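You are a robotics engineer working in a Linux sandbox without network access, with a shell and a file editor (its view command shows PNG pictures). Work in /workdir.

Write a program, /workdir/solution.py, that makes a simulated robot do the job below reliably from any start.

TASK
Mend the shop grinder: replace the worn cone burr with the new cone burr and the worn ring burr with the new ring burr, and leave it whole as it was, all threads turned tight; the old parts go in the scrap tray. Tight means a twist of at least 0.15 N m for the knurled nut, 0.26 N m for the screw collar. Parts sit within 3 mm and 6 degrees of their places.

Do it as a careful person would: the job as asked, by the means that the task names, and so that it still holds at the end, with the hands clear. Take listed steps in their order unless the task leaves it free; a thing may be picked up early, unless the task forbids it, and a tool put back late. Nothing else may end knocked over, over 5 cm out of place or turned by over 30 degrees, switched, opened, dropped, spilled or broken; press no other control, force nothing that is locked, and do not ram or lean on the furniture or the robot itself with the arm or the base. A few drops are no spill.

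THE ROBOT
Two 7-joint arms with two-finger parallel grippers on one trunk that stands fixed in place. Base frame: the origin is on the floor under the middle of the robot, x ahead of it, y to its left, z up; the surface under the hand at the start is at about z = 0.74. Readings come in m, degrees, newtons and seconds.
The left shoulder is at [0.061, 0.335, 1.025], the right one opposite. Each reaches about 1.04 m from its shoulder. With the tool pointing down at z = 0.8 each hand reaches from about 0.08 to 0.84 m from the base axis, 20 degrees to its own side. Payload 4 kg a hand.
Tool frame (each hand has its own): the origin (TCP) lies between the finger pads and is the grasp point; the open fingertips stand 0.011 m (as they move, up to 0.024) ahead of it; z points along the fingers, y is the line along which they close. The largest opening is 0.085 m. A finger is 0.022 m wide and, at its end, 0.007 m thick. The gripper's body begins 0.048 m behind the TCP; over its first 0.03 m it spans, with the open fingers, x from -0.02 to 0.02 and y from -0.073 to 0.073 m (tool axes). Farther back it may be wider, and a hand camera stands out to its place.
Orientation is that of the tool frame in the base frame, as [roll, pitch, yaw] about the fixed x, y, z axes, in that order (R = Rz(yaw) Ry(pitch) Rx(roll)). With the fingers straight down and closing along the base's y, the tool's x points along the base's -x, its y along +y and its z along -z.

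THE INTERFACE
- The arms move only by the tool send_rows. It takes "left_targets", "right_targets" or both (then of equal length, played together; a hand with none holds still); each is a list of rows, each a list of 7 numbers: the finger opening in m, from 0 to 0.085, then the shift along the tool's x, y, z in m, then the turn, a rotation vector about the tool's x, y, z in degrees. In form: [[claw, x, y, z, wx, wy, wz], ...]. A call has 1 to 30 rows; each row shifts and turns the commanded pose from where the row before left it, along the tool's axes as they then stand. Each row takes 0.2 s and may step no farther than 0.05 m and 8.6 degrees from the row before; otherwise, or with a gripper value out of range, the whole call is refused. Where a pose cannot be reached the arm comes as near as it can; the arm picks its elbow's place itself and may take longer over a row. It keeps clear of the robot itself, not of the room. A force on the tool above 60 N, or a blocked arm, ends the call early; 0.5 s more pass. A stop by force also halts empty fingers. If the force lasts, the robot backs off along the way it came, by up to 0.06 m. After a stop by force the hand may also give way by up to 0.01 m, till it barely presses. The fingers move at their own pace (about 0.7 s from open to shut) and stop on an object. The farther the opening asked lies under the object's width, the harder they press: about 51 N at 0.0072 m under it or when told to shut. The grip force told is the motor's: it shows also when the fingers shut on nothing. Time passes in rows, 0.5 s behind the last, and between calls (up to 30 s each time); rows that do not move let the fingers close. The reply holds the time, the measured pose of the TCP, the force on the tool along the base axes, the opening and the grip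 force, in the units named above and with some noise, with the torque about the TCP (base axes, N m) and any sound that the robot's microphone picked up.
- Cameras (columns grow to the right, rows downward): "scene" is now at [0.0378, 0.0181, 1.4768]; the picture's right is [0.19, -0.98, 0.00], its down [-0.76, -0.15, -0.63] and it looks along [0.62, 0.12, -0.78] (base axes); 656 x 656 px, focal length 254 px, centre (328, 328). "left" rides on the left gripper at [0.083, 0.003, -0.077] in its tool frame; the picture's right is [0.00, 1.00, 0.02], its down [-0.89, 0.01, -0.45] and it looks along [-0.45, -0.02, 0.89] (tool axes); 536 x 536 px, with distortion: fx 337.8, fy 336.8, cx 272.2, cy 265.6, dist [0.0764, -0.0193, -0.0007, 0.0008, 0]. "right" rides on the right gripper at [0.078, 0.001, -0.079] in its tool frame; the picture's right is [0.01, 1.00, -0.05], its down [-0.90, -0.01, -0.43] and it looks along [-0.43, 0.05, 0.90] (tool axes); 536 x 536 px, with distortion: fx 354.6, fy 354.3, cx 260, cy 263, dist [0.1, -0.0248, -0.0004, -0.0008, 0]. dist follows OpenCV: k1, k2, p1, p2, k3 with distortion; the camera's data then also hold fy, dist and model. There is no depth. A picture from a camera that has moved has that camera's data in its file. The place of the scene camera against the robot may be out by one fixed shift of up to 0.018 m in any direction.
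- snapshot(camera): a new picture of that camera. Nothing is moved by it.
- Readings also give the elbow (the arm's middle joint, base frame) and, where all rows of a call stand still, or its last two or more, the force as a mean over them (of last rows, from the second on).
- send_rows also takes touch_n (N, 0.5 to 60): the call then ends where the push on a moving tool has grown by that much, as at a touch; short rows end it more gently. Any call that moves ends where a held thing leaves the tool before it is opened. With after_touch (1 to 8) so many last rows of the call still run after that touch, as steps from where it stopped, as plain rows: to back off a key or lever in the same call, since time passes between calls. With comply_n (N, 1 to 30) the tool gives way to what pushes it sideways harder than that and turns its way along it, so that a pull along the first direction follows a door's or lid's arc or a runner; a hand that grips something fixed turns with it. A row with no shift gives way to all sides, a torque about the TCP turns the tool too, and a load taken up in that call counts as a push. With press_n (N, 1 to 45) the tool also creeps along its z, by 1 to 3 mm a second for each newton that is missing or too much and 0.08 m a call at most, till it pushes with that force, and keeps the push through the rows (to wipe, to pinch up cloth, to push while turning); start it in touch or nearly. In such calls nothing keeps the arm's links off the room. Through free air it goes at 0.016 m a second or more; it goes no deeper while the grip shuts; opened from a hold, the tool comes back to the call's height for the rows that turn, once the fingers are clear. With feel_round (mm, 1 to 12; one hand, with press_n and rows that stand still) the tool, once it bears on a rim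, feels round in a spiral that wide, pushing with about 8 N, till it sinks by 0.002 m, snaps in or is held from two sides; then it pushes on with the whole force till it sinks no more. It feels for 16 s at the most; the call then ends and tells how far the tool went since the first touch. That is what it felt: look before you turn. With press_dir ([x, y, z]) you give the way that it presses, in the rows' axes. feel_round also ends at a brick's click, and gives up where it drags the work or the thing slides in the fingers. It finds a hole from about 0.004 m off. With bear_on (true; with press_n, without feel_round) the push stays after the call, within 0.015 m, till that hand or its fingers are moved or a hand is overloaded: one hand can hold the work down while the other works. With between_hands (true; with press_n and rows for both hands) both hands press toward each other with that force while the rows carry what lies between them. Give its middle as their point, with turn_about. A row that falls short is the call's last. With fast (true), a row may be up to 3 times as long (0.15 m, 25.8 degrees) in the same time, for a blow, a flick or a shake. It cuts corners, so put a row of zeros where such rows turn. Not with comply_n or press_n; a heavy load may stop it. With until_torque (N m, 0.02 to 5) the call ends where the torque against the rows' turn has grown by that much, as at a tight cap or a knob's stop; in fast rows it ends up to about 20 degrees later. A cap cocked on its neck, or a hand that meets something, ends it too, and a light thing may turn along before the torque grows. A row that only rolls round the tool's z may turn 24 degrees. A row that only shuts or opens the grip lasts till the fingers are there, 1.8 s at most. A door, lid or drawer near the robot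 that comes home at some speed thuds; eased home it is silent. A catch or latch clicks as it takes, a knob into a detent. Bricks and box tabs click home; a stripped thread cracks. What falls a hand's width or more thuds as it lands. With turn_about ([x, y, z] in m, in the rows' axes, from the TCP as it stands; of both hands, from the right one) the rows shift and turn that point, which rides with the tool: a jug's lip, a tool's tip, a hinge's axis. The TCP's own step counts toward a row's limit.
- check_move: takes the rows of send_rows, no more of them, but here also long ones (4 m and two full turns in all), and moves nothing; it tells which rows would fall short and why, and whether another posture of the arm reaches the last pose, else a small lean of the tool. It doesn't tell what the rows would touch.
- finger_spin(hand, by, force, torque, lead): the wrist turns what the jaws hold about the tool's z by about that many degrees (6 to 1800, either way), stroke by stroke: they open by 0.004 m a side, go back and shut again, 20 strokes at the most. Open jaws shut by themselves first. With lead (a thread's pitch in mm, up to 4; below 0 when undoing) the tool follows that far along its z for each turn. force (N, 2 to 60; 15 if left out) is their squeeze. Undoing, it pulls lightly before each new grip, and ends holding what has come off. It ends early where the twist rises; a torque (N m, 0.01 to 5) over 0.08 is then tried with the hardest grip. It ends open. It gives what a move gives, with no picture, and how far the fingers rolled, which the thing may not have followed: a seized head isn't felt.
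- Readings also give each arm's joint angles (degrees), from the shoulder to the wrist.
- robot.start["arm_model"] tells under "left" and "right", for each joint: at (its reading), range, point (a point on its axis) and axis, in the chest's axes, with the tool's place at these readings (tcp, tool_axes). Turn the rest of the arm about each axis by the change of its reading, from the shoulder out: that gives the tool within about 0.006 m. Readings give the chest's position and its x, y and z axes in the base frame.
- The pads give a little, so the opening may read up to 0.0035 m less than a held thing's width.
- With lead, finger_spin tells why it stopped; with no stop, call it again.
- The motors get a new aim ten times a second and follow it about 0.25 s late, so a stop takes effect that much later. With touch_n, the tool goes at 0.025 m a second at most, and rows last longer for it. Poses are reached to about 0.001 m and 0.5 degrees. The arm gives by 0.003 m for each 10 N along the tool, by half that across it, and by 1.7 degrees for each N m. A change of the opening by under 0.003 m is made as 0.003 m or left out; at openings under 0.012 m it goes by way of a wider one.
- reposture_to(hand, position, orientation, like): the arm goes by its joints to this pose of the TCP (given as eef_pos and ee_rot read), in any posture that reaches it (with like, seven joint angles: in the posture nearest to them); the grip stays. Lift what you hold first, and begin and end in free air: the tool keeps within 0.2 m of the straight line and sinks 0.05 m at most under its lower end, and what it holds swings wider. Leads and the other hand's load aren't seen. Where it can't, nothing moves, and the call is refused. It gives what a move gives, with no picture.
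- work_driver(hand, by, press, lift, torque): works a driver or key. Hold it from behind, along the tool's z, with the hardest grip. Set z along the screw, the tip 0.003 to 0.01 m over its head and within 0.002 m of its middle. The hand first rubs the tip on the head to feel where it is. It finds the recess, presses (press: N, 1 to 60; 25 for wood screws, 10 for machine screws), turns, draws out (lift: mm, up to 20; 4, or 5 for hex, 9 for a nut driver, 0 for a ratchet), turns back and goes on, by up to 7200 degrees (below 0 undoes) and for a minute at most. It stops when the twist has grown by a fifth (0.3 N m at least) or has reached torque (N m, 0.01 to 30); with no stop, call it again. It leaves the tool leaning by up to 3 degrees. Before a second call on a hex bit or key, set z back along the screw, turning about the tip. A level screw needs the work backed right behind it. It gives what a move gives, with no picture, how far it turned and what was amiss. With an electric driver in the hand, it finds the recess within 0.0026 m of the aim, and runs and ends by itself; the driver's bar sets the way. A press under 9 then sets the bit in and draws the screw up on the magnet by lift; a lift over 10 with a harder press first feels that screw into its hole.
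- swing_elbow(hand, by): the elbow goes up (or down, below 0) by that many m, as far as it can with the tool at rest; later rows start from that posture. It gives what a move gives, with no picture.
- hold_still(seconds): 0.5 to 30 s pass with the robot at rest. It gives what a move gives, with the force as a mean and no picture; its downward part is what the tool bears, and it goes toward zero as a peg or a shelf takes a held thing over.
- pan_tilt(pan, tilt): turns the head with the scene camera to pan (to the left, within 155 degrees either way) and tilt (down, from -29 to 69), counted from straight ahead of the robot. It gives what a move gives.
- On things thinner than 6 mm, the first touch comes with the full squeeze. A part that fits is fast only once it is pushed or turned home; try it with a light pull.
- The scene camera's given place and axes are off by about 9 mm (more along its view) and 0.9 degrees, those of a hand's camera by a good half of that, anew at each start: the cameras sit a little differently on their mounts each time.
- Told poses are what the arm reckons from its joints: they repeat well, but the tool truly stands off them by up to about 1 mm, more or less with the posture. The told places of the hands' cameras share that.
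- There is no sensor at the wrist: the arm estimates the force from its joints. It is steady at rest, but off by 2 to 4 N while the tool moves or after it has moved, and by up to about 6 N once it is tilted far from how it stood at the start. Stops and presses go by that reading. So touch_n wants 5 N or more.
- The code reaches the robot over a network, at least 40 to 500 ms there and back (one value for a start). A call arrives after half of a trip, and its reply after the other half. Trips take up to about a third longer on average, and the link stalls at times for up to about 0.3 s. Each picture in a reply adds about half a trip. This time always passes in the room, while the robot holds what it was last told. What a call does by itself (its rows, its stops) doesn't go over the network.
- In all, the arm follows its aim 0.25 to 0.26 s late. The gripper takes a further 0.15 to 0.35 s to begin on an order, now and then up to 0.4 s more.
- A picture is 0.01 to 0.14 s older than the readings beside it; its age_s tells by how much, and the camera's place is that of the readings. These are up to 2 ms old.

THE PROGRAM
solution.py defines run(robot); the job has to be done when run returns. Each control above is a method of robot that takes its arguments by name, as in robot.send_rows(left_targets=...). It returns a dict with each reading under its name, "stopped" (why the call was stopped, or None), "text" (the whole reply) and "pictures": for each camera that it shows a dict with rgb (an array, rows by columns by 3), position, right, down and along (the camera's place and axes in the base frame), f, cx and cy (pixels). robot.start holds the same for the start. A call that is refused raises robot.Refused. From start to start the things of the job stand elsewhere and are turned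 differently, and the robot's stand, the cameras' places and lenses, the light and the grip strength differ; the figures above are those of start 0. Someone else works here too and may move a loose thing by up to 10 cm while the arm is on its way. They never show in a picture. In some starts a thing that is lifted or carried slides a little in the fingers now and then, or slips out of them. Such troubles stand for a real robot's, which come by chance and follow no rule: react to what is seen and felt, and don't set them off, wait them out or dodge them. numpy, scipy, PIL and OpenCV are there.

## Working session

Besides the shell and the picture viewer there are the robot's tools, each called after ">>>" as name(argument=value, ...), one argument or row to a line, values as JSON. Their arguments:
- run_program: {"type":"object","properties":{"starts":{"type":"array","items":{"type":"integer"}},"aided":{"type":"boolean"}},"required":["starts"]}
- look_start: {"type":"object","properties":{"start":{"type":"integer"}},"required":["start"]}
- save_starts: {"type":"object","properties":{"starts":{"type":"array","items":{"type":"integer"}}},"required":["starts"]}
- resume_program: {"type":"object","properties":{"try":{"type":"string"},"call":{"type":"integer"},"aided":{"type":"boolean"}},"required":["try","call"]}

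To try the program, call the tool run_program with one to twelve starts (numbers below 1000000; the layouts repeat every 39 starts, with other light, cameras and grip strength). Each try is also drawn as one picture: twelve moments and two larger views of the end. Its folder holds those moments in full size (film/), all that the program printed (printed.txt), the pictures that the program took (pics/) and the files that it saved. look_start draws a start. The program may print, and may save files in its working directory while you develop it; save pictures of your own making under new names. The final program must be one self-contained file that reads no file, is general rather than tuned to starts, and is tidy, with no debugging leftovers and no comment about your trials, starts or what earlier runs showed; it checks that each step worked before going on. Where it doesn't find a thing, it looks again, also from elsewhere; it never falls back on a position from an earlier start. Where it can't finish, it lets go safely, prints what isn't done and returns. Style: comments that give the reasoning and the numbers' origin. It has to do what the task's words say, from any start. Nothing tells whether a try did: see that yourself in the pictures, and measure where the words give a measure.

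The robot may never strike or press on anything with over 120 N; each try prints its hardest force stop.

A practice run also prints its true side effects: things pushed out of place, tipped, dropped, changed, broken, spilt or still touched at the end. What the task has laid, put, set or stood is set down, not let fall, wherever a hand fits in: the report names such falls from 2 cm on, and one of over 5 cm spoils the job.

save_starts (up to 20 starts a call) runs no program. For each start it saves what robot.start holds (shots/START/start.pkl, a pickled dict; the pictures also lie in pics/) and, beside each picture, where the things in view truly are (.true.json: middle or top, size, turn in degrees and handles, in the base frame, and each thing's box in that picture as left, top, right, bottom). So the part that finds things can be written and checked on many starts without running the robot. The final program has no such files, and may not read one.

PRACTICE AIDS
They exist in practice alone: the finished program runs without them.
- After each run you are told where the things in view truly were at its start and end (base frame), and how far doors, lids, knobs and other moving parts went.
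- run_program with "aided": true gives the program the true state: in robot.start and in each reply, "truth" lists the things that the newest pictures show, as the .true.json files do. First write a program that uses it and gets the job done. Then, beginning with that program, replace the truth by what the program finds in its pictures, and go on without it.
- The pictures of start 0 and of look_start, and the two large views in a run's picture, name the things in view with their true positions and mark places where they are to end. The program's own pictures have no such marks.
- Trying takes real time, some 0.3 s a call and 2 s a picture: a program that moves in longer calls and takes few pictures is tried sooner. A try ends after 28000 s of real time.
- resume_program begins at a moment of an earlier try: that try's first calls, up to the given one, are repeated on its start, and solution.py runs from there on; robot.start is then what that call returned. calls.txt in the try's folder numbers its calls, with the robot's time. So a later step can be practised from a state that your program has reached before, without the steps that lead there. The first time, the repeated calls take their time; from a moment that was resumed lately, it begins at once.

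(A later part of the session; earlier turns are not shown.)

View /workdir/pics/ov0.png

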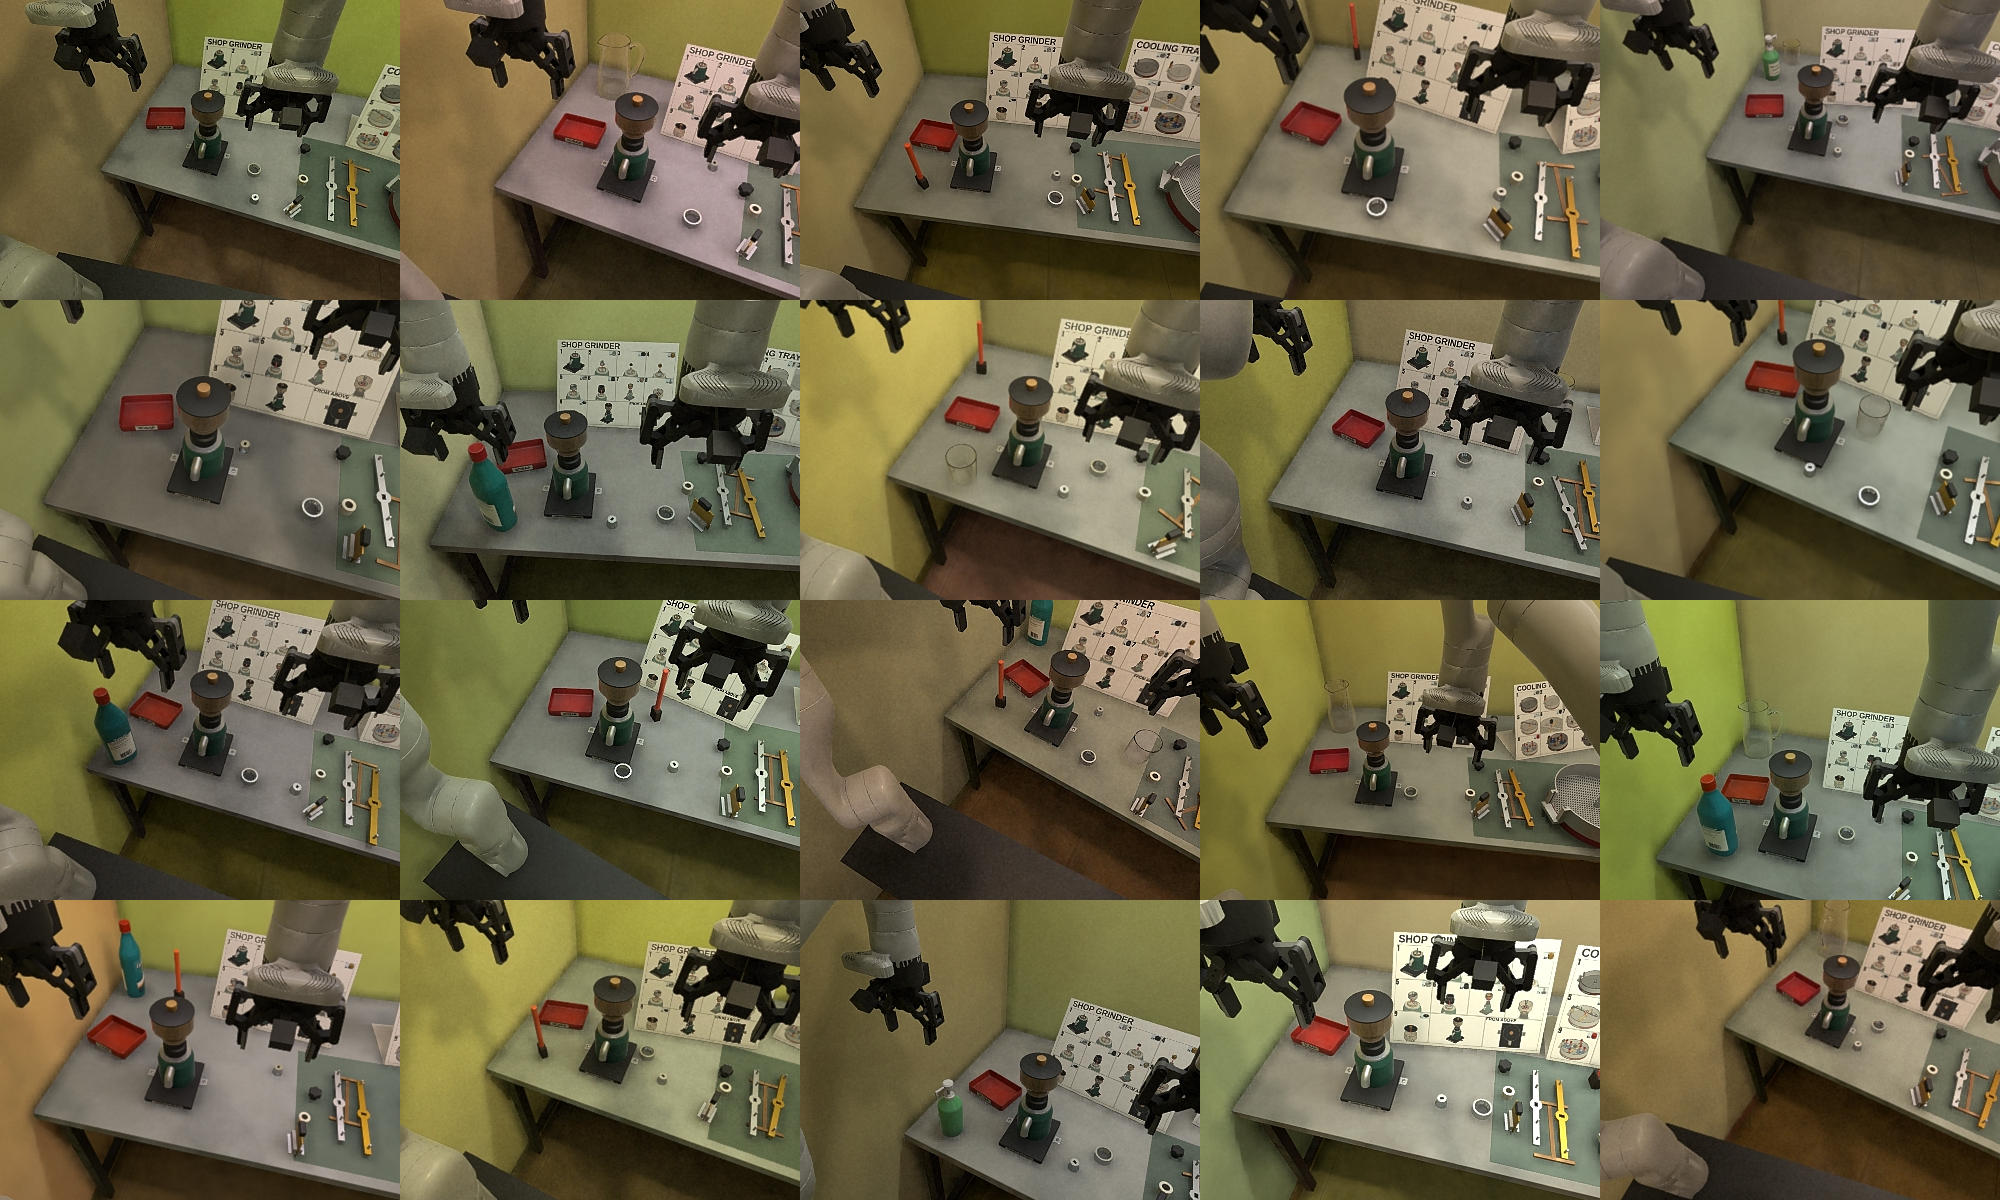

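View /workdir/pics/ov1.png

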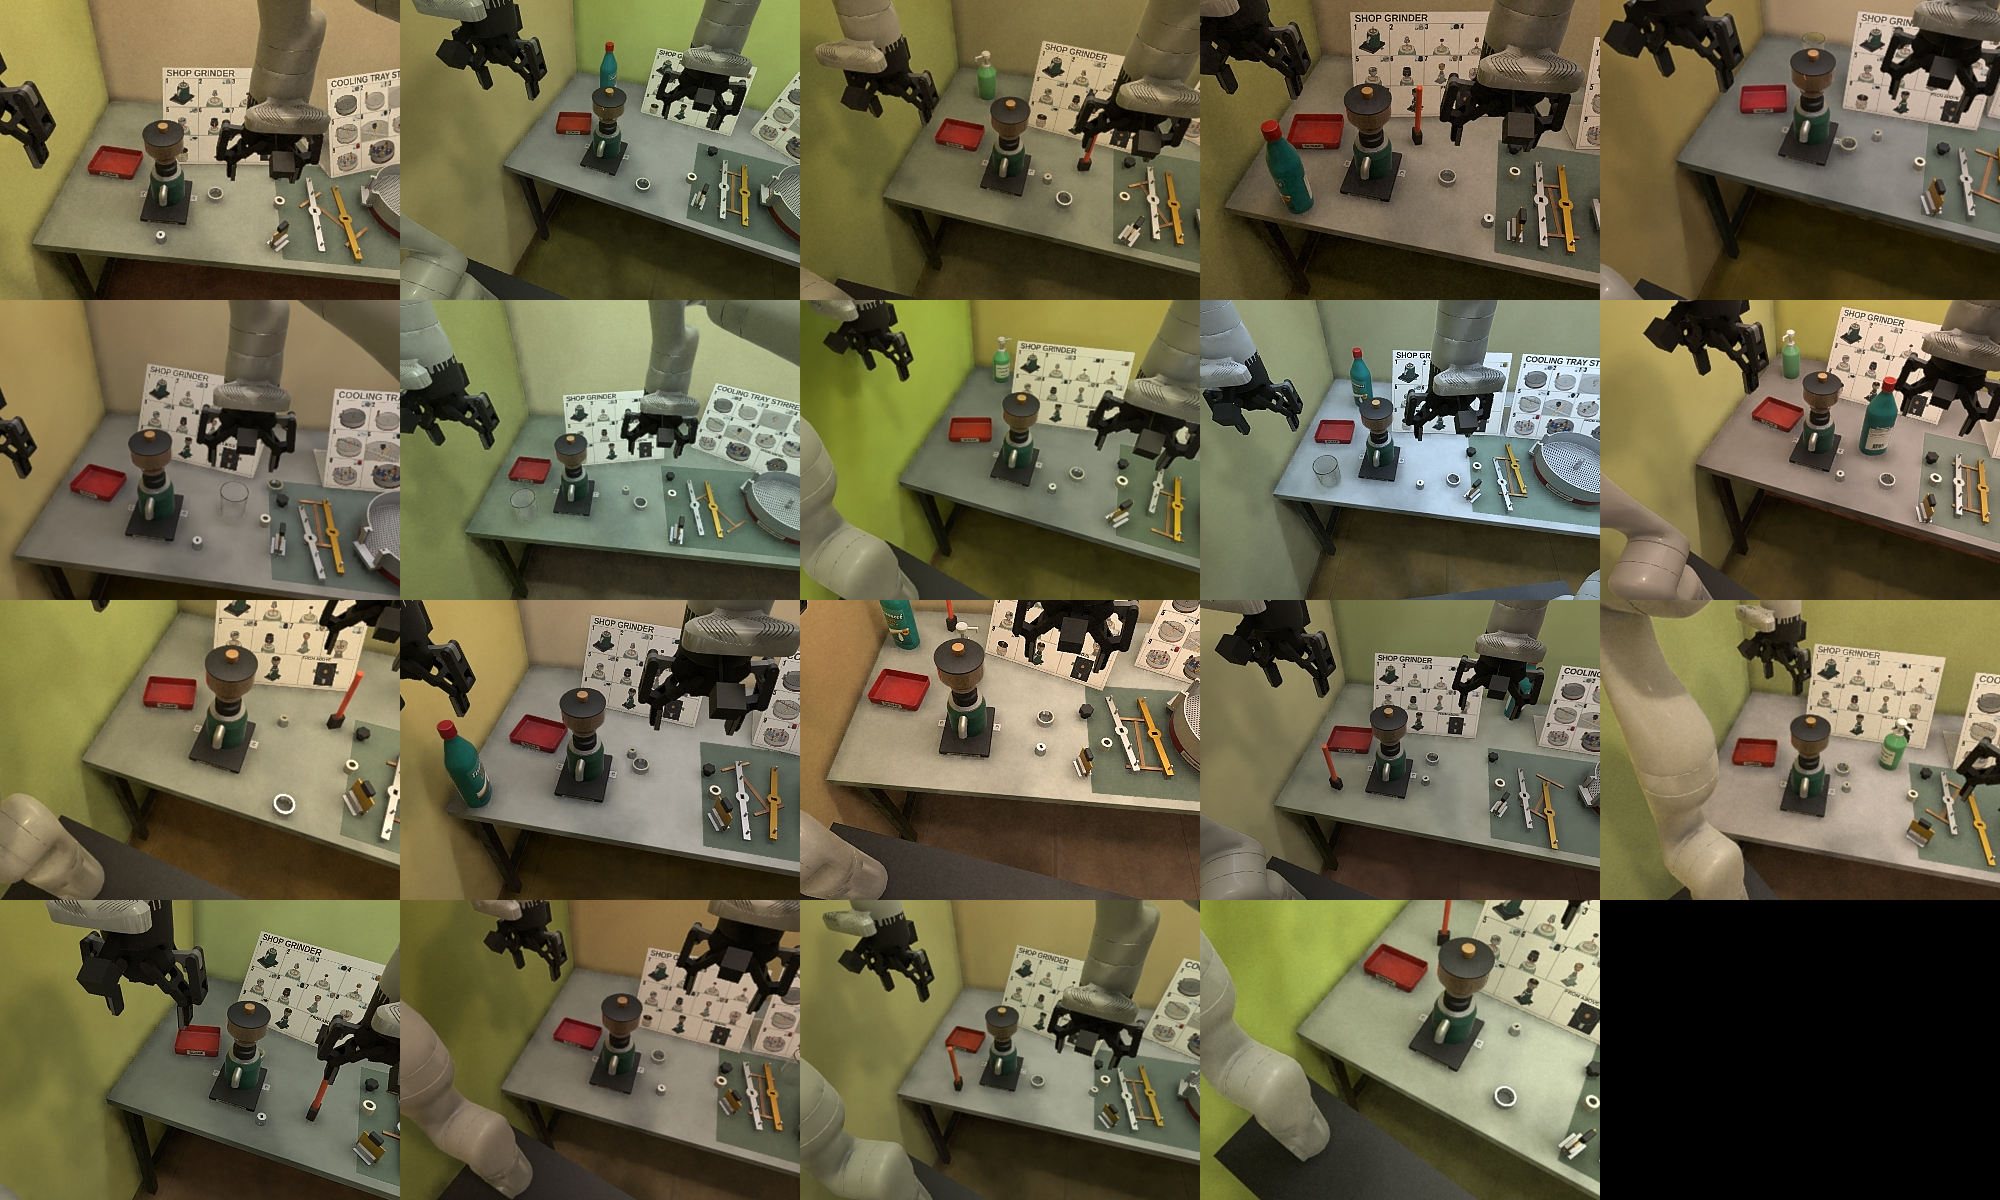

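```bash
cd /workdir; python3 -c "
import json
for s in (5,38):
  th={}
  for c in ('scene','left','right'):
    for t in json.load(open(f'shots/{s}/pics/000_{c}.true.json'))['things']: th[t['name']]=t
  for t in th.values(): print(t)
import pickle
import numpy as np
from scipy.spatial.transform import Rotation as R
for s in range(39):
  d=pickle.load(open(f'shots/{s}/start.pkl','rb'))
  o=[]
  for h in ('left','right'):
    p=d['pictures'][h]; Rm=R.from_euler('xyz',d[h+'_ee_rot'],degrees=True).as_matrix()
    o.append((np.round(Rm.T@(p['position']-d[h+'_eef_pos']),3),np.round(Rm.T@p['along'],2),p['f'],p['rgb'].shape[:2],p['dist'][0]))
  p=d['pictures']['scene']
  print(s,*o[0],*o[1],p['f'],p['rgb'].shape[:2],p.get('dist'))
"
cat > dev/lib0.py <<'E'
import numpy as np, cv2, pickle
from scipy.spatial.transform import Rotation as Rot

def down(yaw=0.0):
    """fingers down, camera on the side opposite to heading yaw"""
    return Rot.from_euler('z', yaw, degrees=True).as_matrix() @ np.diag([-1., 1., -1.])

class Arm:
    def __init__(s, robot, side):
        s.r, s.side = robot, side
        s.take(robot.start)
        s.claw = min(0.085, s.width)
        if s.grip > 3: s.claw = max(0, s.width - 0.004)
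        s.n = 0
    def take(s, d):
        s.d = d
        s.p = np.array(d[s.side + '_eef_pos'])
        s.R = Rot.from_euler('xyz', d[s.side + '_ee_rot'], degrees=True).as_matrix()
        s.width = d[s.side + '_gripper_width']
        s.grip = d[s.side + '_grip_force']
        s.F = np.array(d[s.side + '_contact_force'])
        s.T = np.array(d[s.side + '_wrist_torque'])
        return d
    def log(s, tag):
        extra = [l for l in s.d['text'].split('\n') if not l.startswith(('left_', 'right_', 'chest', 'head', 'clock'))]
        print(f"{tag}: t={s.d['clock']} p={s.p} rot={s.d[s.side+'_ee_rot']} w={s.width} g={s.grip} F={s.F} T={s.T} j={s.d[s.side+'_joint angles']} stop={s.d['stopped']} {extra}")
    def send(s, rows, **kw):
        return s.take(s.r.send_rows(**{s.side + '_targets': [[float(x) for x in r] for r in rows]}, **kw))
    def rows(s, p, R=None, step=0.04, turn=8.0):
        R = s.R if R is None else R
        p = np.asarray(p, float)
        w = Rot.from_matrix(s.R.T @ R).as_rotvec()
        n = int(max(1, np.ceil(np.linalg.norm(p - s.p) / step), np.ceil(np.degrees(np.linalg.norm(w)) / turn)))
        out = []
        for i in range(n):
            Ri = s.R @ Rot.from_rotvec(w * i / n).as_matrix()
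            out.append([s.claw, *(Ri.T @ (p - s.p) / n), *(np.degrees(w) / n)])
        return out
    def move(s, p, R=None, step=0.04, turn=8.0, **kw):
        rows = s.rows(p, R, step, turn)
        for i in range(0, len(rows), 30):
            d = s.send(rows[i:i + 30], **kw)
            if d['stopped']: break
        return d
    def jaw(s, w, n=1):
        s.claw = w
        return s.send([[w, 0, 0, 0, 0, 0, 0]] * n)
    def snap(s, name=None):
        d = s.r.snapshot(camera=s.side)
        pic = d['pictures'][s.side]
        if name:
            pickle.dump(dict(pic=pic, p=s.p, R=s.R, truth=d.get('truth')), open(name + '.pkl', 'wb'))
        s.truth = d.get('truth')
        return pic
    def mount(s):
        pic = s.snap()
        s.cp = s.R.T @ (pic['position'] - s.p)
        s.cR = s.R.T @ np.array([pic['right'], pic['down'], pic['along']]).T
    def look_pose(s, target, dist, yaw, elev):
        """camera looks along heading yaw, elev degrees below the horizon"""
        a = s.cR[:, 2]
        own = np.degrees(np.arctan2(a[2], -a[0]))
        R = Rot.from_euler('z', yaw, degrees=True).as_matrix() @ Rot.from_euler('y', elev - own, degrees=True).as_matrix() @ down()
        cam = np.asarray(target) - dist * (R @ a)
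        return cam - R @ s.cp, R
E
cat > dev/p1.py <<'E'
def run(robot):
    print(robot.start.get('truth'))
    a = Arm(robot, 'right'); a.mount()
    print(a.truth)
    # leaflet
    for i,(y,z,x) in enumerate([(0.05,0.86,0.73),(0.13,0.90,0.74),(0.0,0.90,0.76),(0.0,0.82,0.72)]):
        p,R = a.look_pose([x,y,z], 0.30 if i==0 else 0.20, 5, 25)
        a.move(p,R); a.log('m'); a.snap(f'leaf{i}')
E

```

```text
{'name': 'new cone burr', 'centre': [0.537, 0.098, 0.757], 'size': [0.03, 0.03, 0.024], 'yaw': 175.0, 'tilt': 0, 'foot_top_z': [0.745, 0.769], 'box': [338, 225, 361, 248]}
{'name': 'new ring burr', 'centre': [0.422, -0.091, 0.756], 'size': [0.046, 0.047, 0.022], 'yaw': -122.0, 'tilt': 0, 'foot_top_z': [0.745, 0.767], 'box': [201, 135, 238, 174]}
{'name': 'bean hopper', 'centre': [0.456, 0.181, 0.947], 'size': [0.101, 0.101, 0.088], 'yaw': -85.0, 'tilt': 0, 'foot_top_z': [0.903, 0.991], 'box': [457, 155, 544, 280]}
{'name': 'hopper lid', 'centre': [0.456, 0.181, 1.0], 'size': [0.105, 0.105, 0.032], 'yaw': -85.0, 'tilt': 0, 'foot_top_z': [0.984, 1.016], 'box': [487, 174, 544, 303]}
{'name': 'screw collar', 'centre': [0.456, 0.181, 0.887], 'size': [0.061, 0.061, 0.049], 'yaw': 92.0, 'tilt': 0, 'foot_top_z': [0.862, 0.911], 'box': [432, 168, 494, 230]}
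{'name': 'scrap tray', 'top': [0.553, 0.379, 0.749], 'size': [0.134, 0.097], 'yaw': -67.0}
{'name': 'outlet gate', 'centre': [0.364, -0.189, 0.789], 'size': [0.014, 0.062, 0.081], 'yaw': -88.0, 'tilt': 0, 'foot_top_z': [0.749, 0.83], 'box': [105, 65, 146, 132]}
{'name': 'white bush', 'centre': [0.455, -0.166, 0.757], 'size': [0.03, 0.03, 0.025], 'yaw': -105.0, 'tilt': 0, 'foot_top_z': [0.745, 0.77], 'box': [152, 165, 180, 191]}
{'name': 'star knob', 'centre': [0.597, -0.138, 0.76], 'size': [0.034, 0.03, 0.03], 'yaw': -32.0, 'tilt': 0, 'foot_top_z': [0.745, 0.775], 'box': [181, 263, 206, 287]}
{'name': 'slotted block', 'centre': [0.364, -0.189, 0.757], 'size': [0.036, 0.051, 0.024], 'yaw': -88.0, 'tilt': 0, 'foot_top_z': [0.745, 0.769], 'box': [134, 77, 160, 125]}
{'name': 'leaflet', 'centre': [0.772, 0.029, 0.887], 'size': [0.451, 0.207, 0.285], 'yaw': -89.0, 'tilt': 0, 'foot_top_z': [0.745, 1.029], 'box': [111, 310, 485, 543]}
{'name': 'steel arm', 'centre': [0.507, -0.241, 0.765], 'size': [0.229, 0.031, 0.027], 'yaw': 11.0, 'tilt': 4, 'foot_top_z': [0.744, 0.786], 'box': [78, 127, 148, 289]}
{'name': 'new cone burr', 'centre': [0.557, 0.091, 0.761], 'size': [0.031, 0.031, 0.025], 'yaw': -27.0, 'tilt': 0, 'foot_top_z': [0.749, 0.774], 'box': [306, 204, 329, 230]}
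{'name': 'new ring burr', 'centre': [0.376, 0.028, 0.761], 'size': [0.046, 0.048, 0.023], 'yaw': -25.0, 'tilt': 0, 'foot_top_z': [0.749, 0.772], 'box': [256, 38, 299, 89]}
{'name': 'bean hopper', 'centre': [0.465, 0.223, 0.955], 'size': [0.103, 0.103, 0.09], 'yaw': -84.0, 'tilt': 0, 'foot_top_z': [0.91, 0.999], 'box': [455, 134, 540, 266]}
{'name': 'hopper lid', 'centre': [0.465, 0.223, 1.009], 'size': [0.107, 0.107, 0.032], 'yaw': -84.0, 'tilt': 0, 'foot_top_z': [0.993, 1.025], 'box': [478, 161, 539, 300]}
{'name': 'screw collar', 'centre': [0.465, 0.223, 0.894], 'size': [0.062, 0.062, 0.05], 'yaw': -84.0, 'tilt': 0, 'foot_top_z': [0.869, 0.918], 'box': [441, 139, 508, 205]}
{'name': 'scrap tray', 'centre': [0.546, 0.453, 0.765], 'size': [0.155, 0.105, 0.031], 'yaw': -85.0, 'tilt': 0, 'foot_top_z': [0.749, 0.78]}
{'name': 'outlet gate', 'centre': [0.366, -0.135, 0.791], 'size': [0.013, 0.059, 0.077], 'yaw': -110.0, 'tilt': 0, 'foot_top_z': [0.753, 0.829], 'box': [100, 17, 143, 82]}
{'name': 'leaflet', 'centre': [0.722, 0.095, 0.881], 'size': [0.418, 0.192, 0.264], 'yaw': -86.0, 'tilt': 0, 'foot_top_z': [0.749, 1.013], 'box': [127, 258, 531, 521]}
{'name': 'star knob', 'centre': [0.556, -0.106, 0.764], 'size': [0.035, 0.03, 0.031], 'yaw': -73.0, 'tilt': 0, 'foot_top_z': [0.749, 0.78], 'box': [159, 201, 187, 229]}
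{'name': 'white bush', 'centre': [0.472, -0.129, 0.763], 'size': [0.029, 0.029, 0.027], 'yaw': -39.0, 'tilt': 0, 'foot_top_z': [0.749, 0.776], 'box': [136, 135, 165, 163]}
{'name': 'slotted block', 'centre': [0.366, -0.135, 0.761], 'size': [0.034, 0.048, 0.023], 'yaw': -110.0, 'tilt': 0, 'foot_top_z': [0.749, 0.772], 'box': [127, 28, 157, 81]}
0 [ 0.084  0.002 -0.076] [-0.45 -0.02  0.89] 337.8 (536, 536) 0.0764 [ 0.077  0.002 -0.08 ] [-0.43  0.05  0.9 ] 354.6 (536, 536) 0.1 253.9 (656, 656) None
1 [ 0.077 -0.    -0.08 ] [-0.36 -0.07  0.93] 319.1 (536, 536) 0.0907 [ 0.079  0.002 -0.078] [-0.48  0.07  0.87] 367.8 (536, 536) 0.0634 320.5 (656, 656) None
2 [ 0.083  0.002 -0.081] [-0.44 -0.04  0.9 ] 338.7 (536, 536) 0.1 [ 0.077 -0.003 -0.079] [-0.36  0.01  0.93] 332.5 (536, 536) 0.0702 263.4 (656, 656) None
3 [ 0.079 -0.006 -0.076] [-0.49  0.03  0.87] 354.7 (536, 536) 0.1 [ 0.078 -0.001 -0.078] [-0.36 -0.    0.93] 356.0 (536, 536) 0.0806 325.1 (656, 656) None
4 [ 0.078  0.002 -0.081] [-0.36 -0.02  0.93] 397.0 (536, 536) 0.0879 [ 0.075  0.006 -0.076] [-0.44 -0.03  0.9 ] 402.9 (536, 536) 0.0983 251.9 (656, 656) None
5 [ 0.08   0.004 -0.079] [-0.37  0.02  0.93] 381.8 (536, 536) 0.1 [ 0.08   0.002 -0.077] [-0.37  0.01  0.93] 324.3 (536, 536) 0.0866 335.6 (656, 656) None
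6 [ 0.078  0.002 -0.076] [-0.43  0.01  0.9 ] 317.6 (536, 536) 0.0887 [ 0.082  0.003 -0.079] [-0.43 -0.01  0.9 ] 326.6 (536, 536) 0.0834 333.7 (656, 656) None
7 [ 0.079  0.004 -0.079] [-0.5  -0.01  0.87] 338.3 (536, 536) 0.0702 [ 0.075  0.001 -0.077] [-0.44 -0.03  0.9 ] 321.8 (536, 536) 0.092 330.3 (656, 656) None
8 [ 0.085  0.002 -0.078] [-0.39  0.02  0.92] 352.8 (536, 536) 0.0517 [ 0.079  0.006 -0.08 ] [-0.51 -0.01  0.86] 318.1 (536, 536) 0.0971 329.8 (656, 656) None
9 [ 0.084  0.004 -0.079] [-0.5   0.02  0.87] 404.7 (536, 536) 0.0793 [ 0.083  0.002 -0.077] [-0.5  -0.05  0.86] 357.0 (536, 536) 0.0519 334.7 (656, 656) None
10 [ 0.08   0.002 -0.074] [-0.48  0.01  0.88] 371.3 (536, 536) 0.0934 [ 0.084 -0.005 -0.079] [-0.43 -0.03  0.9 ] 396.9 (536, 536) 0.1 268.5 (656, 656) None
11 [ 0.08  -0.003 -0.075] [-0.36  0.01  0.93] 320.2 (536, 536) 0.1 [ 0.078  0.    -0.082] [-0.41 -0.03  0.91] 314.3 (536, 536) 0.1 284.5 (656, 656) None
12 [ 0.08  -0.002 -0.075] [-0.49 -0.01  0.87] 358.7 (536, 536) 0.0811 [ 0.08  -0.005 -0.08 ] [-0.43  0.01  0.9 ] 359.3 (536, 536) 0.0478 249.3 (656, 656) None
13 [ 0.077 -0.002 -0.08 ] [-0.45 -0.03  0.89] 336.3 (536, 536) 0.0489 [ 0.086  0.004 -0.082] [-0.38  0.05  0.92] 336.8 (536, 536) 0.0979 274.7 (656, 656) None
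14 [ 0.077  0.005 -0.076] [-0.38  0.06  0.92] 337.9 (536, 536) 0.1 [ 0.075  0.002 -0.079] [-0.44  0.01  0.9 ] 374.4 (536, 536) 0.1 299.1 (656, 656) None
15 [ 0.08   0.002 -0.077] [-0.37 -0.04  0.93] 353.6 (536, 536) 0.1 [ 0.08   0.003 -0.077] [-0.46  0.01  0.89] 347.8 (536, 536) 0.0633 330.0 (656, 656) None
16 [ 0.078 -0.003 -0.079] [-0.46  0.04  0.89] 379.7 (536, 536) 0.1 [ 0.085 -0.004 -0.083] [-0.4  -0.05  0.91] 338.7 (536, 536) 0.0488 291.7 (656, 656) None
17 [ 0.081 -0.006 -0.074] [-0.5   0.    0.87] 399.2 (536, 536) 0.095 [ 0.076 -0.003 -0.08 ] [-0.36 -0.04  0.93] 347.7 (536, 536) 0.1 309.4 (656, 656) None
18 [ 0.082 -0.005 -0.08 ] [-0.44 -0.05  0.9 ] 391.0 (536, 536) 0.1 [ 0.08   0.004 -0.082] [-0.43  0.03  0.9 ] 325.2 (536, 536) 0.1 316.5 (656, 656) None
19 [ 0.082 -0.006 -0.076] [-0.44 -0.06  0.9 ] 372.5 (536, 536) 0.0994 [ 0.076  0.006 -0.078] [-0.42 -0.05  0.91] 339.4 (536, 536) 0.1 262.7 (656, 656) None
20 [ 0.082  0.    -0.075] [-0.44 -0.06  0.9 ] 358.7 (536, 536) 0.1 [ 0.082  0.003 -0.079] [-0.35 -0.06  0.93] 321.6 (536, 536) 0.1 317.4 (656, 656) None
21 [ 0.078 -0.005 -0.076] [-0.51 -0.03  0.86] 387.5 (536, 536) 0.0838 [ 0.079 -0.006 -0.077] [-0.49 -0.04  0.87] 366.0 (536, 536) 0.1 255.1 (656, 656) None
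22 [ 0.085 -0.006 -0.075] [-0.38  0.04  0.92] 353.9 (536, 536) 0.0795 [ 0.078 -0.002 -0.079] [-0.43 -0.04  0.9 ] 322.1 (536, 536) 0.093 293.1 (656, 656) None
23 [ 0.085  0.005 -0.077] [-0.35 -0.    0.94] 343.8 (536, 536) 0.0533 [ 0.079 -0.004 -0.078] [-0.48 -0.07  0.87] 316.0 (536, 536) 0.079 340.4 (656, 656) None
24 [ 0.077 -0.007 -0.081] [-0.49  0.02  0.87] 343.6 (536, 536) 0.087 [ 0.074  0.006 -0.077] [-0.36 -0.01  0.93] 338.0 (536, 536) 0.0719 339.6 (656, 656) None
25 [ 0.085 -0.007 -0.076] [-0.5   0.05  0.86] 355.2 (536, 536) 0.1 [ 0.082 -0.    -0.077] [-0.37  0.06  0.93] 370.1 (536, 536) 0.0577 329.2 (656, 656) None
26 [ 0.076  0.003 -0.077] [-0.45 -0.01  0.89] 333.9 (536, 536) 0.1 [ 0.078  0.003 -0.076] [-0.49  0.04  0.87] 349.7 (536, 536) 0.1 251.6 (656, 656) None
27 [ 0.079 -0.    -0.078] [-0.43 -0.03  0.9 ] 346.2 (536, 536) 0.0697 [ 0.081 -0.001 -0.079] [-0.5   0.04  0.87] 392.0 (536, 536) 0.0879 277.9 (656, 656) None
28 [ 0.082  0.003 -0.078] [-0.4   0.02  0.91] 371.4 (536, 536) 0.1 [ 0.084  0.006 -0.079] [-0.35 -0.06  0.93] 395.6 (536, 536) 0.0521 247.2 (656, 656) None
29 [ 0.083  0.006 -0.076] [-0.48  0.06  0.87] 363.1 (536, 536) 0.065 [ 0.083  0.004 -0.078] [-0.39 -0.04  0.92] 411.0 (536, 536) 0.0938 304.3 (656, 656) None
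30 [ 0.079  0.001 -0.081] [-0.45 -0.02  0.89] 316.7 (536, 536) 0.0622 [ 0.074 -0.001 -0.076] [-0.42  0.02  0.91] 364.1 (536, 536) 0.1 326.9 (656, 656) None
31 [ 0.077  0.003 -0.077] [-0.42  0.05  0.91] 354.9 (536, 536) 0.0749 [ 0.083  0.001 -0.083] [-0.39 -0.02  0.92] 321.9 (536, 536) 0.1 321.4 (656, 656) None
32 [ 0.08  -0.002 -0.08 ] [-0.4  -0.07  0.92] 344.1 (536, 536) 0.0586 [ 0.083 -0.001 -0.081] [-0.39 -0.    0.92] 387.5 (536, 536) 0.1 310.3 (656, 656) None
33 [ 0.082 -0.004 -0.076] [-0.37 -0.01  0.93] 338.7 (536, 536) 0.0872 [ 0.08   0.001 -0.077] [-0.45  0.03  0.89] 357.6 (536, 536) 0.0926 258.9 (656, 656) None
34 [ 0.078  0.001 -0.074] [-0.45 -0.06  0.89] 370.7 (536, 536) 0.093 [ 0.081  0.005 -0.077] [-0.4   0.03  0.92] 340.1 (536, 536) 0.0501 294.8 (656, 656) None
35 [ 0.078 -0.    -0.077] [-0.44  0.01  0.9 ] 392.4 (536, 536) 0.1 [ 0.078 -0.006 -0.079] [-0.42 -0.02  0.91] 355.1 (536, 536) 0.0915 326.2 (656, 656) None
36 [ 0.078  0.002 -0.075] [-0.39 -0.06  0.92] 363.6 (536, 536) 0.1 [ 0.079 -0.005 -0.081] [-0.46 -0.02  0.89] 347.0 (536, 536) 0.0829 268.1 (656, 656) None
37 [ 0.086 -0.006 -0.077] [-0.47  0.05  0.88] 349.8 (536, 536) 0.0538 [ 0.077  0.003 -0.08 ] [-0.41 -0.05  0.91] 315.4 (536, 536) 0.0659 258.2 (656, 656) None
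38 [ 0.079  0.001 -0.078] [-0.47 -0.07  0.88] 388.5 (536, 536) 0.0679 [ 0.08   0.002 -0.082] [-0.47 -0.05  0.88] 367.7 (536, 536) 0.068 338.1 (656, 656) None
```

```bash
cd /workdir; cat > dev/p1.py <<'E'
def run(robot):
    a = Arm(robot, 'right'); a.mount()
    for i,(x,y,z,d,yaw) in enumerate([(0.76,0.03,0.89,0.36,10),(0.80,0.13,0.96,0.19,0),(0.80,-0.07,0.96,0.19,0),(0.74,-0.07,0.85,0.2,0),(0.74,0.13,0.85,0.22,30)]):
        p,R = a.look_pose([x,y,z], d, yaw, 55)
        a.move(p,R); a.log('m'); a.snap(f'leaf{i}')
    a.move([0.5,-0.08,1.0],down())
    for i,(t,d,yaw,el) in enumerate([([0.422,-0.091,0.756],0.14,0,75),([0.422,-0.091,0.756],0.14,0,50),([0.537,0.098,0.757],0.14,45,70),([0.537,0.098,0.757],0.15,60,45)]):
        p,R = a.look_pose(t, d, yaw, el)
        a.move(p+[0,0,0.08],R);a.move(p,R); a.log('m'); a.snap(f'part{i}'); a.move(p+[0,0,0.08],R)
    a.move([0.45,-0.05,1.0],down(80))
    for i,(t,d,yaw,el) in enumerate([([0.456,0.181,0.95],0.22,90,35),([0.456,0.181,0.89],0.20,90,10),([0.456,0.181,0.93],0.2,90,0)]):
        p,R = a.look_pose(t, d, yaw, el)
        a.move(p,R); a.log('m'); a.snap(f'gr{i}'); print(a.truth)
E
cat dev/lib0.py dev/p1.py > solution.py
```

```text
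(no output)
```

>>> run_program(
  starts=[5],
  aided=true,
)

```text
start 5: the program ran to its end; ended at 40 s after 35 calls; force stops 0; side effects: none; picture: runs/003_start5/film.png
truly, at the start (base frame, m): new cone burr middle [0.537, 0.098, 0.757], turned 175.0 degrees; new ring burr middle [0.422, -0.091, 0.756], turned -122.0 degrees; bean hopper middle [0.456, 0.181, 0.947], turned -85.0 degrees; hopper lid middle [0.456, 0.181, 1.0], turned -85.0 degrees; screw collar middle [0.456, 0.181, 0.887], turned 92.0 degrees; scrap tray top [0.553, 0.379, 0.749], turned -67.0 degrees; outlet gate middle [0.364, -0.189, 0.789], turned -88.0 degrees; white bush middle [0.455, -0.166, 0.757], turned -105.0 degrees; star knob middle [0.597, -0.138, 0.76], turned -32.0 degrees; slotted block middle [0.364, -0.189, 0.757], turned -88.0 degrees; leaflet middle [0.772, 0.029, 0.887], turned -89.0 degrees; steel arm middle [0.507, -0.241, 0.765], turned 11.0 degrees
truly, at the end (base frame, m): new cone burr middle [0.537, 0.098, 0.757], turned 175.0 degrees; new ring burr middle [0.422, -0.091, 0.756], turned -122.0 degrees; bean hopper middle [0.456, 0.181, 0.947], turned -107.0 degrees; hopper lid middle [0.455, 0.181, 1.0], turned -107.0 degrees; screw collar middle [0.456, 0.181, 0.887], turned 98.0 degrees; scrap tray top [0.553, 0.379, 0.749], turned -67.0 degrees; white bush middle [0.455, -0.166, 0.757], turned -105.0 degrees; star knob middle [0.597, -0.138, 0.76], turned -32.0 degrees; leaflet middle [0.772, 0.029, 0.887], turned -89.0 degrees; outlet gate middle [0.364, -0.189, 0.789], turned -88.0 degrees; slotted block middle [0.364, -0.189, 0.757], turned -88.0 degrees; scrap tray middle [0.553, 0.379, 0.76], turned -67.0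 degrees; steel arm middle [0.507, -0.241, 0.765], turned 11.0 degrees; wooden ribs middle [0.437, -0.287, 0.748], turned 0.0 degrees
786]}, {'name': 'wooden ribs', 'centre': [0.437, -0.287, 0.748], 'size': [0.169, 0.096, 0.007], 'yaw': 0.0, 'tilt': 0, 'foot_top_z': [0.745, 0.752]}]
m: t=40.0 p=[0.4583 0.0913 0.9503] rot=[179.9, 57.9, -92.1] w=0.0853 g=0.0 F=[ 0.2  0.9 -0.5] T=[-0.19 -0.02  0.01] j=[-18.2, 90.0, -105.1, 108.7, 88.8, 46.5, 175.7] stop=None ['right hand out of reach, approached as far as the arm can: row 1 (row 1: joint 7 at its end (1 is at the shoulder); short by 0.014 m and 6.0 degrees)', "right joints allow a turn about the tool's z of: [360.0, 0.0]"]
[{'name': 'new cone burr', 'centre': [0.537, 0.098, 0.757], 'size': [0.03, 0.03, 0.024], 'yaw': 175.0, 'tilt': 0, 'foot_top_z': [0.745, 0.769]}, {'name': 'new ring burr', 'centre': [0.422, -0.091, 0.756], 'size': [0.046, 0.047, 0.022], 'yaw': -122.0, 'tilt': 0, 'foot_top_z': [0.745, 0.767]}, {'name': 'bean hopper', 'centre': [0.456, 0.181, 0.947], 'size': [0.101, 0.101, 0.088], 'yaw': -107.0, 'tilt': 0, 'foot_top_z': [0.903, 0.991]}, {'name': 'hopper lid', 'centre': [0.455, 0.181, 1.0], 'size': [0.105, 0.105, 0.032], 'yaw': -107.0, 'tilt': 0, 'foot_top_z': [0.984, 1.016]}, {'name': 'screw collar', 'centre': [0.456, 0.181, 0.887], 'size': [0.061, 0.061, 0.049], 'yaw': 98.0, 'tilt': 0, 'foot_top_z': [0.862, 0.911]}, {'name': 'scrap tray', 'top': [0.553, 0.379, 0.749], 'size': [0.134, 0.097], 'yaw': -67.0}, {'name': 'white bush', 'centre': [0.455, -0.166, 0.757], 'size': [0.03, 0.03, 0.025], 'yaw': -105.0, 'tilt': 0, 'foot_top_z': [0.745, 0.77]}, {'name': 'star knob', 'centre': [0.597, -0.138, 0.76], 'size': [0.034, 0.03, 0.03], 'yaw': -32.0, 'tilt': 0, 'foot_top_z': [0.745, 0.775]}, {'name': 'leaflet', 'centre':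 [0.772, 0.029, 0.887], 'size': [0.451, 0.207, 0.285], 'yaw': -89.0, 'tilt': 0, 'foot_top_z': [0.745, 1.029]}, {'name': 'outlet gate', 'centre': [0.364, -0.189, 0.789], 'size': [0.014, 0.062, 0.081], 'yaw': -88.0, 'tilt': 0, 'foot_top_z': [0.749, 0.83]}, {'name': 'slotted block', 'centre': [0.364, -0.189, 0.757], 'size': [0.036, 0.051, 0.024], 'yaw': -88.0, 'tilt': 0, 'foot_top_z': [0.745, 0.769]}, {'name': 'scrap tray', 'centre': [0.553, 0.379, 0.76], 'size': [0.144, 0.107, 0.03], 'yaw': -67.0, 'tilt': 0, 'foot_top_z': [0.745, 0.775]}, {'name': 'steel arm', 'centre': [0.507, -0.241, 0.765], 'size': [0.229, 0.031, 0.027], 'yaw': 11.0, 'tilt': 4, 'foot_top_z': [0.744, 0.786]}, {'name': 'wooden ribs', 'centre': [0.437, -0.287, 0.748], 'size': [0.169, 0.096, 0.007], 'yaw': 0.0, 'tilt': 0, 'foot_top_z': [0.745, 0.752]}]
```

```bash
cd /workdir; ls -R runs/003_start5 | head -70; grep -v "^\[" runs/003_start5/printed.txt; cat runs/003_start5/calls.txt | head -10; cat > dev/mont.py <<'E'
import sys
from PIL import Image, ImageDraw
import pickle, os
def load(f):
    if f.endswith('.pkl'): return Image.fromarray(pickle.load(open(f,'rb'))['pic']['rgb'])
    return Image.open(f).convert('RGB')
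out=sys.argv[1]; cols=int(sys.argv[2]); size=int(sys.argv[3]); fs=sys.argv[4:]
crop=None
if fs[0].startswith('crop='): crop=tuple(map(int,fs[0][5:].split(','))); fs=fs[1:]
ims=[load(f) for f in fs]
if crop: ims=[i.crop(crop) for i in ims]
h=int(size*ims[0].size[1]/ims[0].size[0])
W=Image.new('RGB',(cols*size,((len(ims)+cols-1)//cols)*h))
for i,im in enumerate(ims):
    im=im.resize((size,h),Image.LANCZOS); ImageDraw.Draw(im).text((3,3),'/'.join(fs[i].split('/')[1:]),fill=(255,255,0))
    W.paste(im,((i%cols)*size,(i//cols)*h))
W.save(out)
E
python3 dev/mont.py pics/a.png 3 660 runs/003_start5/leaf*.pkl; python3 -c "
from PIL import Image
Image.open('pics/a.png').rotate(180).save('pics/a.png')"; python3 dev/mont.py pics/b.png 4 500 runs/003_start5/part*.pkl runs/003_start5/gr*.pkl
```

```text
runs/003_start5:
calls.txt
film
film.png
gr0.pkl
gr1.pkl
gr2.pkl
leaf0.pkl
leaf1.pkl
leaf2.pkl
leaf3.pkl
leaf4.pkl
part0.pkl
part1.pkl
part2.pkl
part3.pkl
pics
printed.txt
solution.py

runs/003_start5/film:
00_0s.png
01_5s.png
02_5s.png
03_13s.png
04_19s.png
05_19s.png
06_24s.png
07_24s.png
08_31s.png
09_36s.png
10_36s.png
11_40s.png

runs/003_start5/pics:
000_left.json
000_left.png
000_right.json
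000_right.png
000_scene.json
000_scene.png
001_right.json
001_right.png
003_right.json
003_right.png
005_right.json
005_right.png
007_right.json
007_right.png
010_right.json
010_right.png
012_right.json
012_right.png
017_right.json
017_right.png
022_right.json
022_right.png
027_right.json
027_right.png
032_right.json
032_right.png
037_right.json
037_right.png
039_right.json
039_right.png
041_right.json
041_right.png
m: t=2.1 p=[0.6501 0.0067 1.128 ] rot=[179.8, 13.1, -170.1] w=0.0853 g=0.2 F=[-1.2  0.3 -0.9] T=[-0.01  0.05  0.05] j=[31.5, 55.2, -6.5, 3.6, 11.3, 108.9, 160.0] stop=None ["right joints allow a turn about the tool's z of: [330.0, -10.0]"]
m: t=3.6 p=[0.651  0.0073 1.1268] rot=[179.9, 13.2, -170.1] w=0.0853 g=0.0 F=[-0.7  0.3 -0.6] T=[-0.18  0.01  0.05] j=[31.6, 55.4, -6.1, 3.3, 10.9, 108.9, 160.0] stop=None ['right hand out of reach, approached as far as the arm can: row 1 (row 1: joint 4 at its end (1 is at the shoulder); short by 0.038 m and 2.0 degrees)', "right joints allow a turn about the tool's z of: [330.0, -10.0]"]
m: t=5.0 p=[ 0.6621 -0.0013  1.1203] rot=[179.9, 13.4, -170.7] w=0.0853 g=0.0 F=[-0.6  1.2  0.7] T=[-0.2   0.14  0.13] j=[30.5, 56.5, -4.3, 2.2, 9.2, 108.7, 160.7] stop=None ['right hand out of reach, approached as far as the arm can: row 1 (row 1: joint 4 at its end (1 is at the shoulder); short by 0.019 m and 1.0 degrees)', "right joints allow a turn about the tool's z of: [330.0, -10.0]"]
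m: t=7.8 p=[ 0.7207 -0.0724  0.958 ] rot=[-179.9, 13.1, 179.9] w=0.0853 g=0.0 F=[ 0.3  0.6 -0.3] T=[-0.21  0.13  0.03] j=[22.0, 52.1, -4.5, 42.4, 9.5, 73.8, 153.7] stop=None ["right joints allow a turn about the tool's z of: [350.0, -30.0]"]
m: t=9.8 p=[0.715  0.0615 0.9681] rot=[180.0, 13.3, -158.0] w=0.0853 g=0.0 F=[-1.   0.9  0. ] T=[-0.26 -0.18  0.02] j=[31.5, 69.7, -7.4, 2.4, 9.5, 94.9, 170.6] stop=None ['right hand out of reach, approached as far as the arm can: row 4 (row 4: joint 4 at its end (1 is at the shoulder); short by 0.013 m and 2.0 degrees)', "right joints allow a turn about the tool's z of: [340.0, 0.0]"]
m: t=15.5 p=[ 0.4558 -0.0928  0.8057] rot=[179.9, -7.3, 179.9] w=0.0853 g=0.1 F=[-0.2  1.1 -0.3] T=[-0.36  0.1   0.2 ] j=[23.5, 41.9, -7.7, 94.8, 2.0, 49.9, 148.9] stop=None ["right joints allow a turn about the tool's z of: [360.0, -80.0]"]
m: t=21.0 p=[ 0.4316 -0.0931  0.8159] rot=[-180.0, 18.0, -179.8] w=0.0853 g=0.0 F=[-0.2 -0.7 -0.3] T=[0.06 0.12 0.07] j=[46.4, 30.6, 8.1, 121.2, 27.0, 16.2, 115.1] stop=None ["right joints allow a turn about the tool's z of: [360.0, -100.0]"]
m: t=25.6 p=[0.5597 0.1164 0.8092] rot=[-179.7, -2.0, -134.9] w=0.0853 g=0.0 F=[-0.7  0.8 -0.8] T=[-0.3  -0.03  0.19] j=[34.2, 66.6, -25.9, 41.5, 24.5, 77.5, 173.4] stop=None ["right joints allow a turn about the tool's z of: [360.0, 0.0]"]
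m: t=30.6 p=[0.5391 0.0947 0.8254] rot=[-179.7, 23.2, -119.9] w=0.0853 g=0.1 F=[ 0.   0.4 -0.7] T=[-0.09  0.09  0.04] j=[12.0, 54.6, -46.8, 87.1, 52.4, 35.6, 163.3] stop=None ["right joints allow a turn about the tool's z of: [360.0, -20.0]"]
m: t=35.8 p=[0.4567 0.0884 1.0456] rot=[179.1, 28.1, -91.9] w=0.0853 g=0.0 F=[ 0.6  1.  -0.5] T=[-0.12  0.08  0.09] j=[8.9, 80.5, -132.5, 79.7, 88.4, 105.2, 175.6] stop=None ['right hand out of reach, approached as far as the arm can: row 5 (row 5: joint 7 at its end (1 is at the shoulder); short by 0.025 m and 5.0 degrees)', "right joints allow a turn about the tool's z of: [360.0, 0.0]"]
m: t=39.1 p=[0.4583 0.0911 0.9503] rot=[179.9, 58.0, -92.2] w=0.0853 g=0.0 F=[ 0.2  0.9 -0.5] T=[-0.19 -0.02  0.03] j=[-18.2, 90.0, -105.1, 108.7, 88.8, 46.4, 175.7] stop=None ["right joints allow a turn about the tool's z of: [360.0, 0.0]"]
m: t=40.0 p=[0.4583 0.0913 0.9503] rot=[179.9, 57.9, -92.1] w=0.0853 g=0.0 F=[ 0.2  0.9 -0.5] T=[-0.19 -0.02  0.01] j=[-18.2, 90.0, -105.1, 108.7, 88.8, 46.5, 175.7] stop=None ['right hand out of reach, approached as far as the arm can: row 1 (row 1: joint 7 at its end (1 is at the shoulder); short by 0.014 m and 6.0 degrees)', "right joints allow a turn about the tool's z of: [360.0, 0.0]"]
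1 0.1 s snapshot
2 2.1 s send_rows
3 2.2 s snapshot
4 3.6 s send_rows
5 3.7 s snapshot
6 5.0 s send_rows
7 5.0 s snapshot
8 7.8 s send_rows
9 7.8 s snapshot
10 9.8 s send_rows
```

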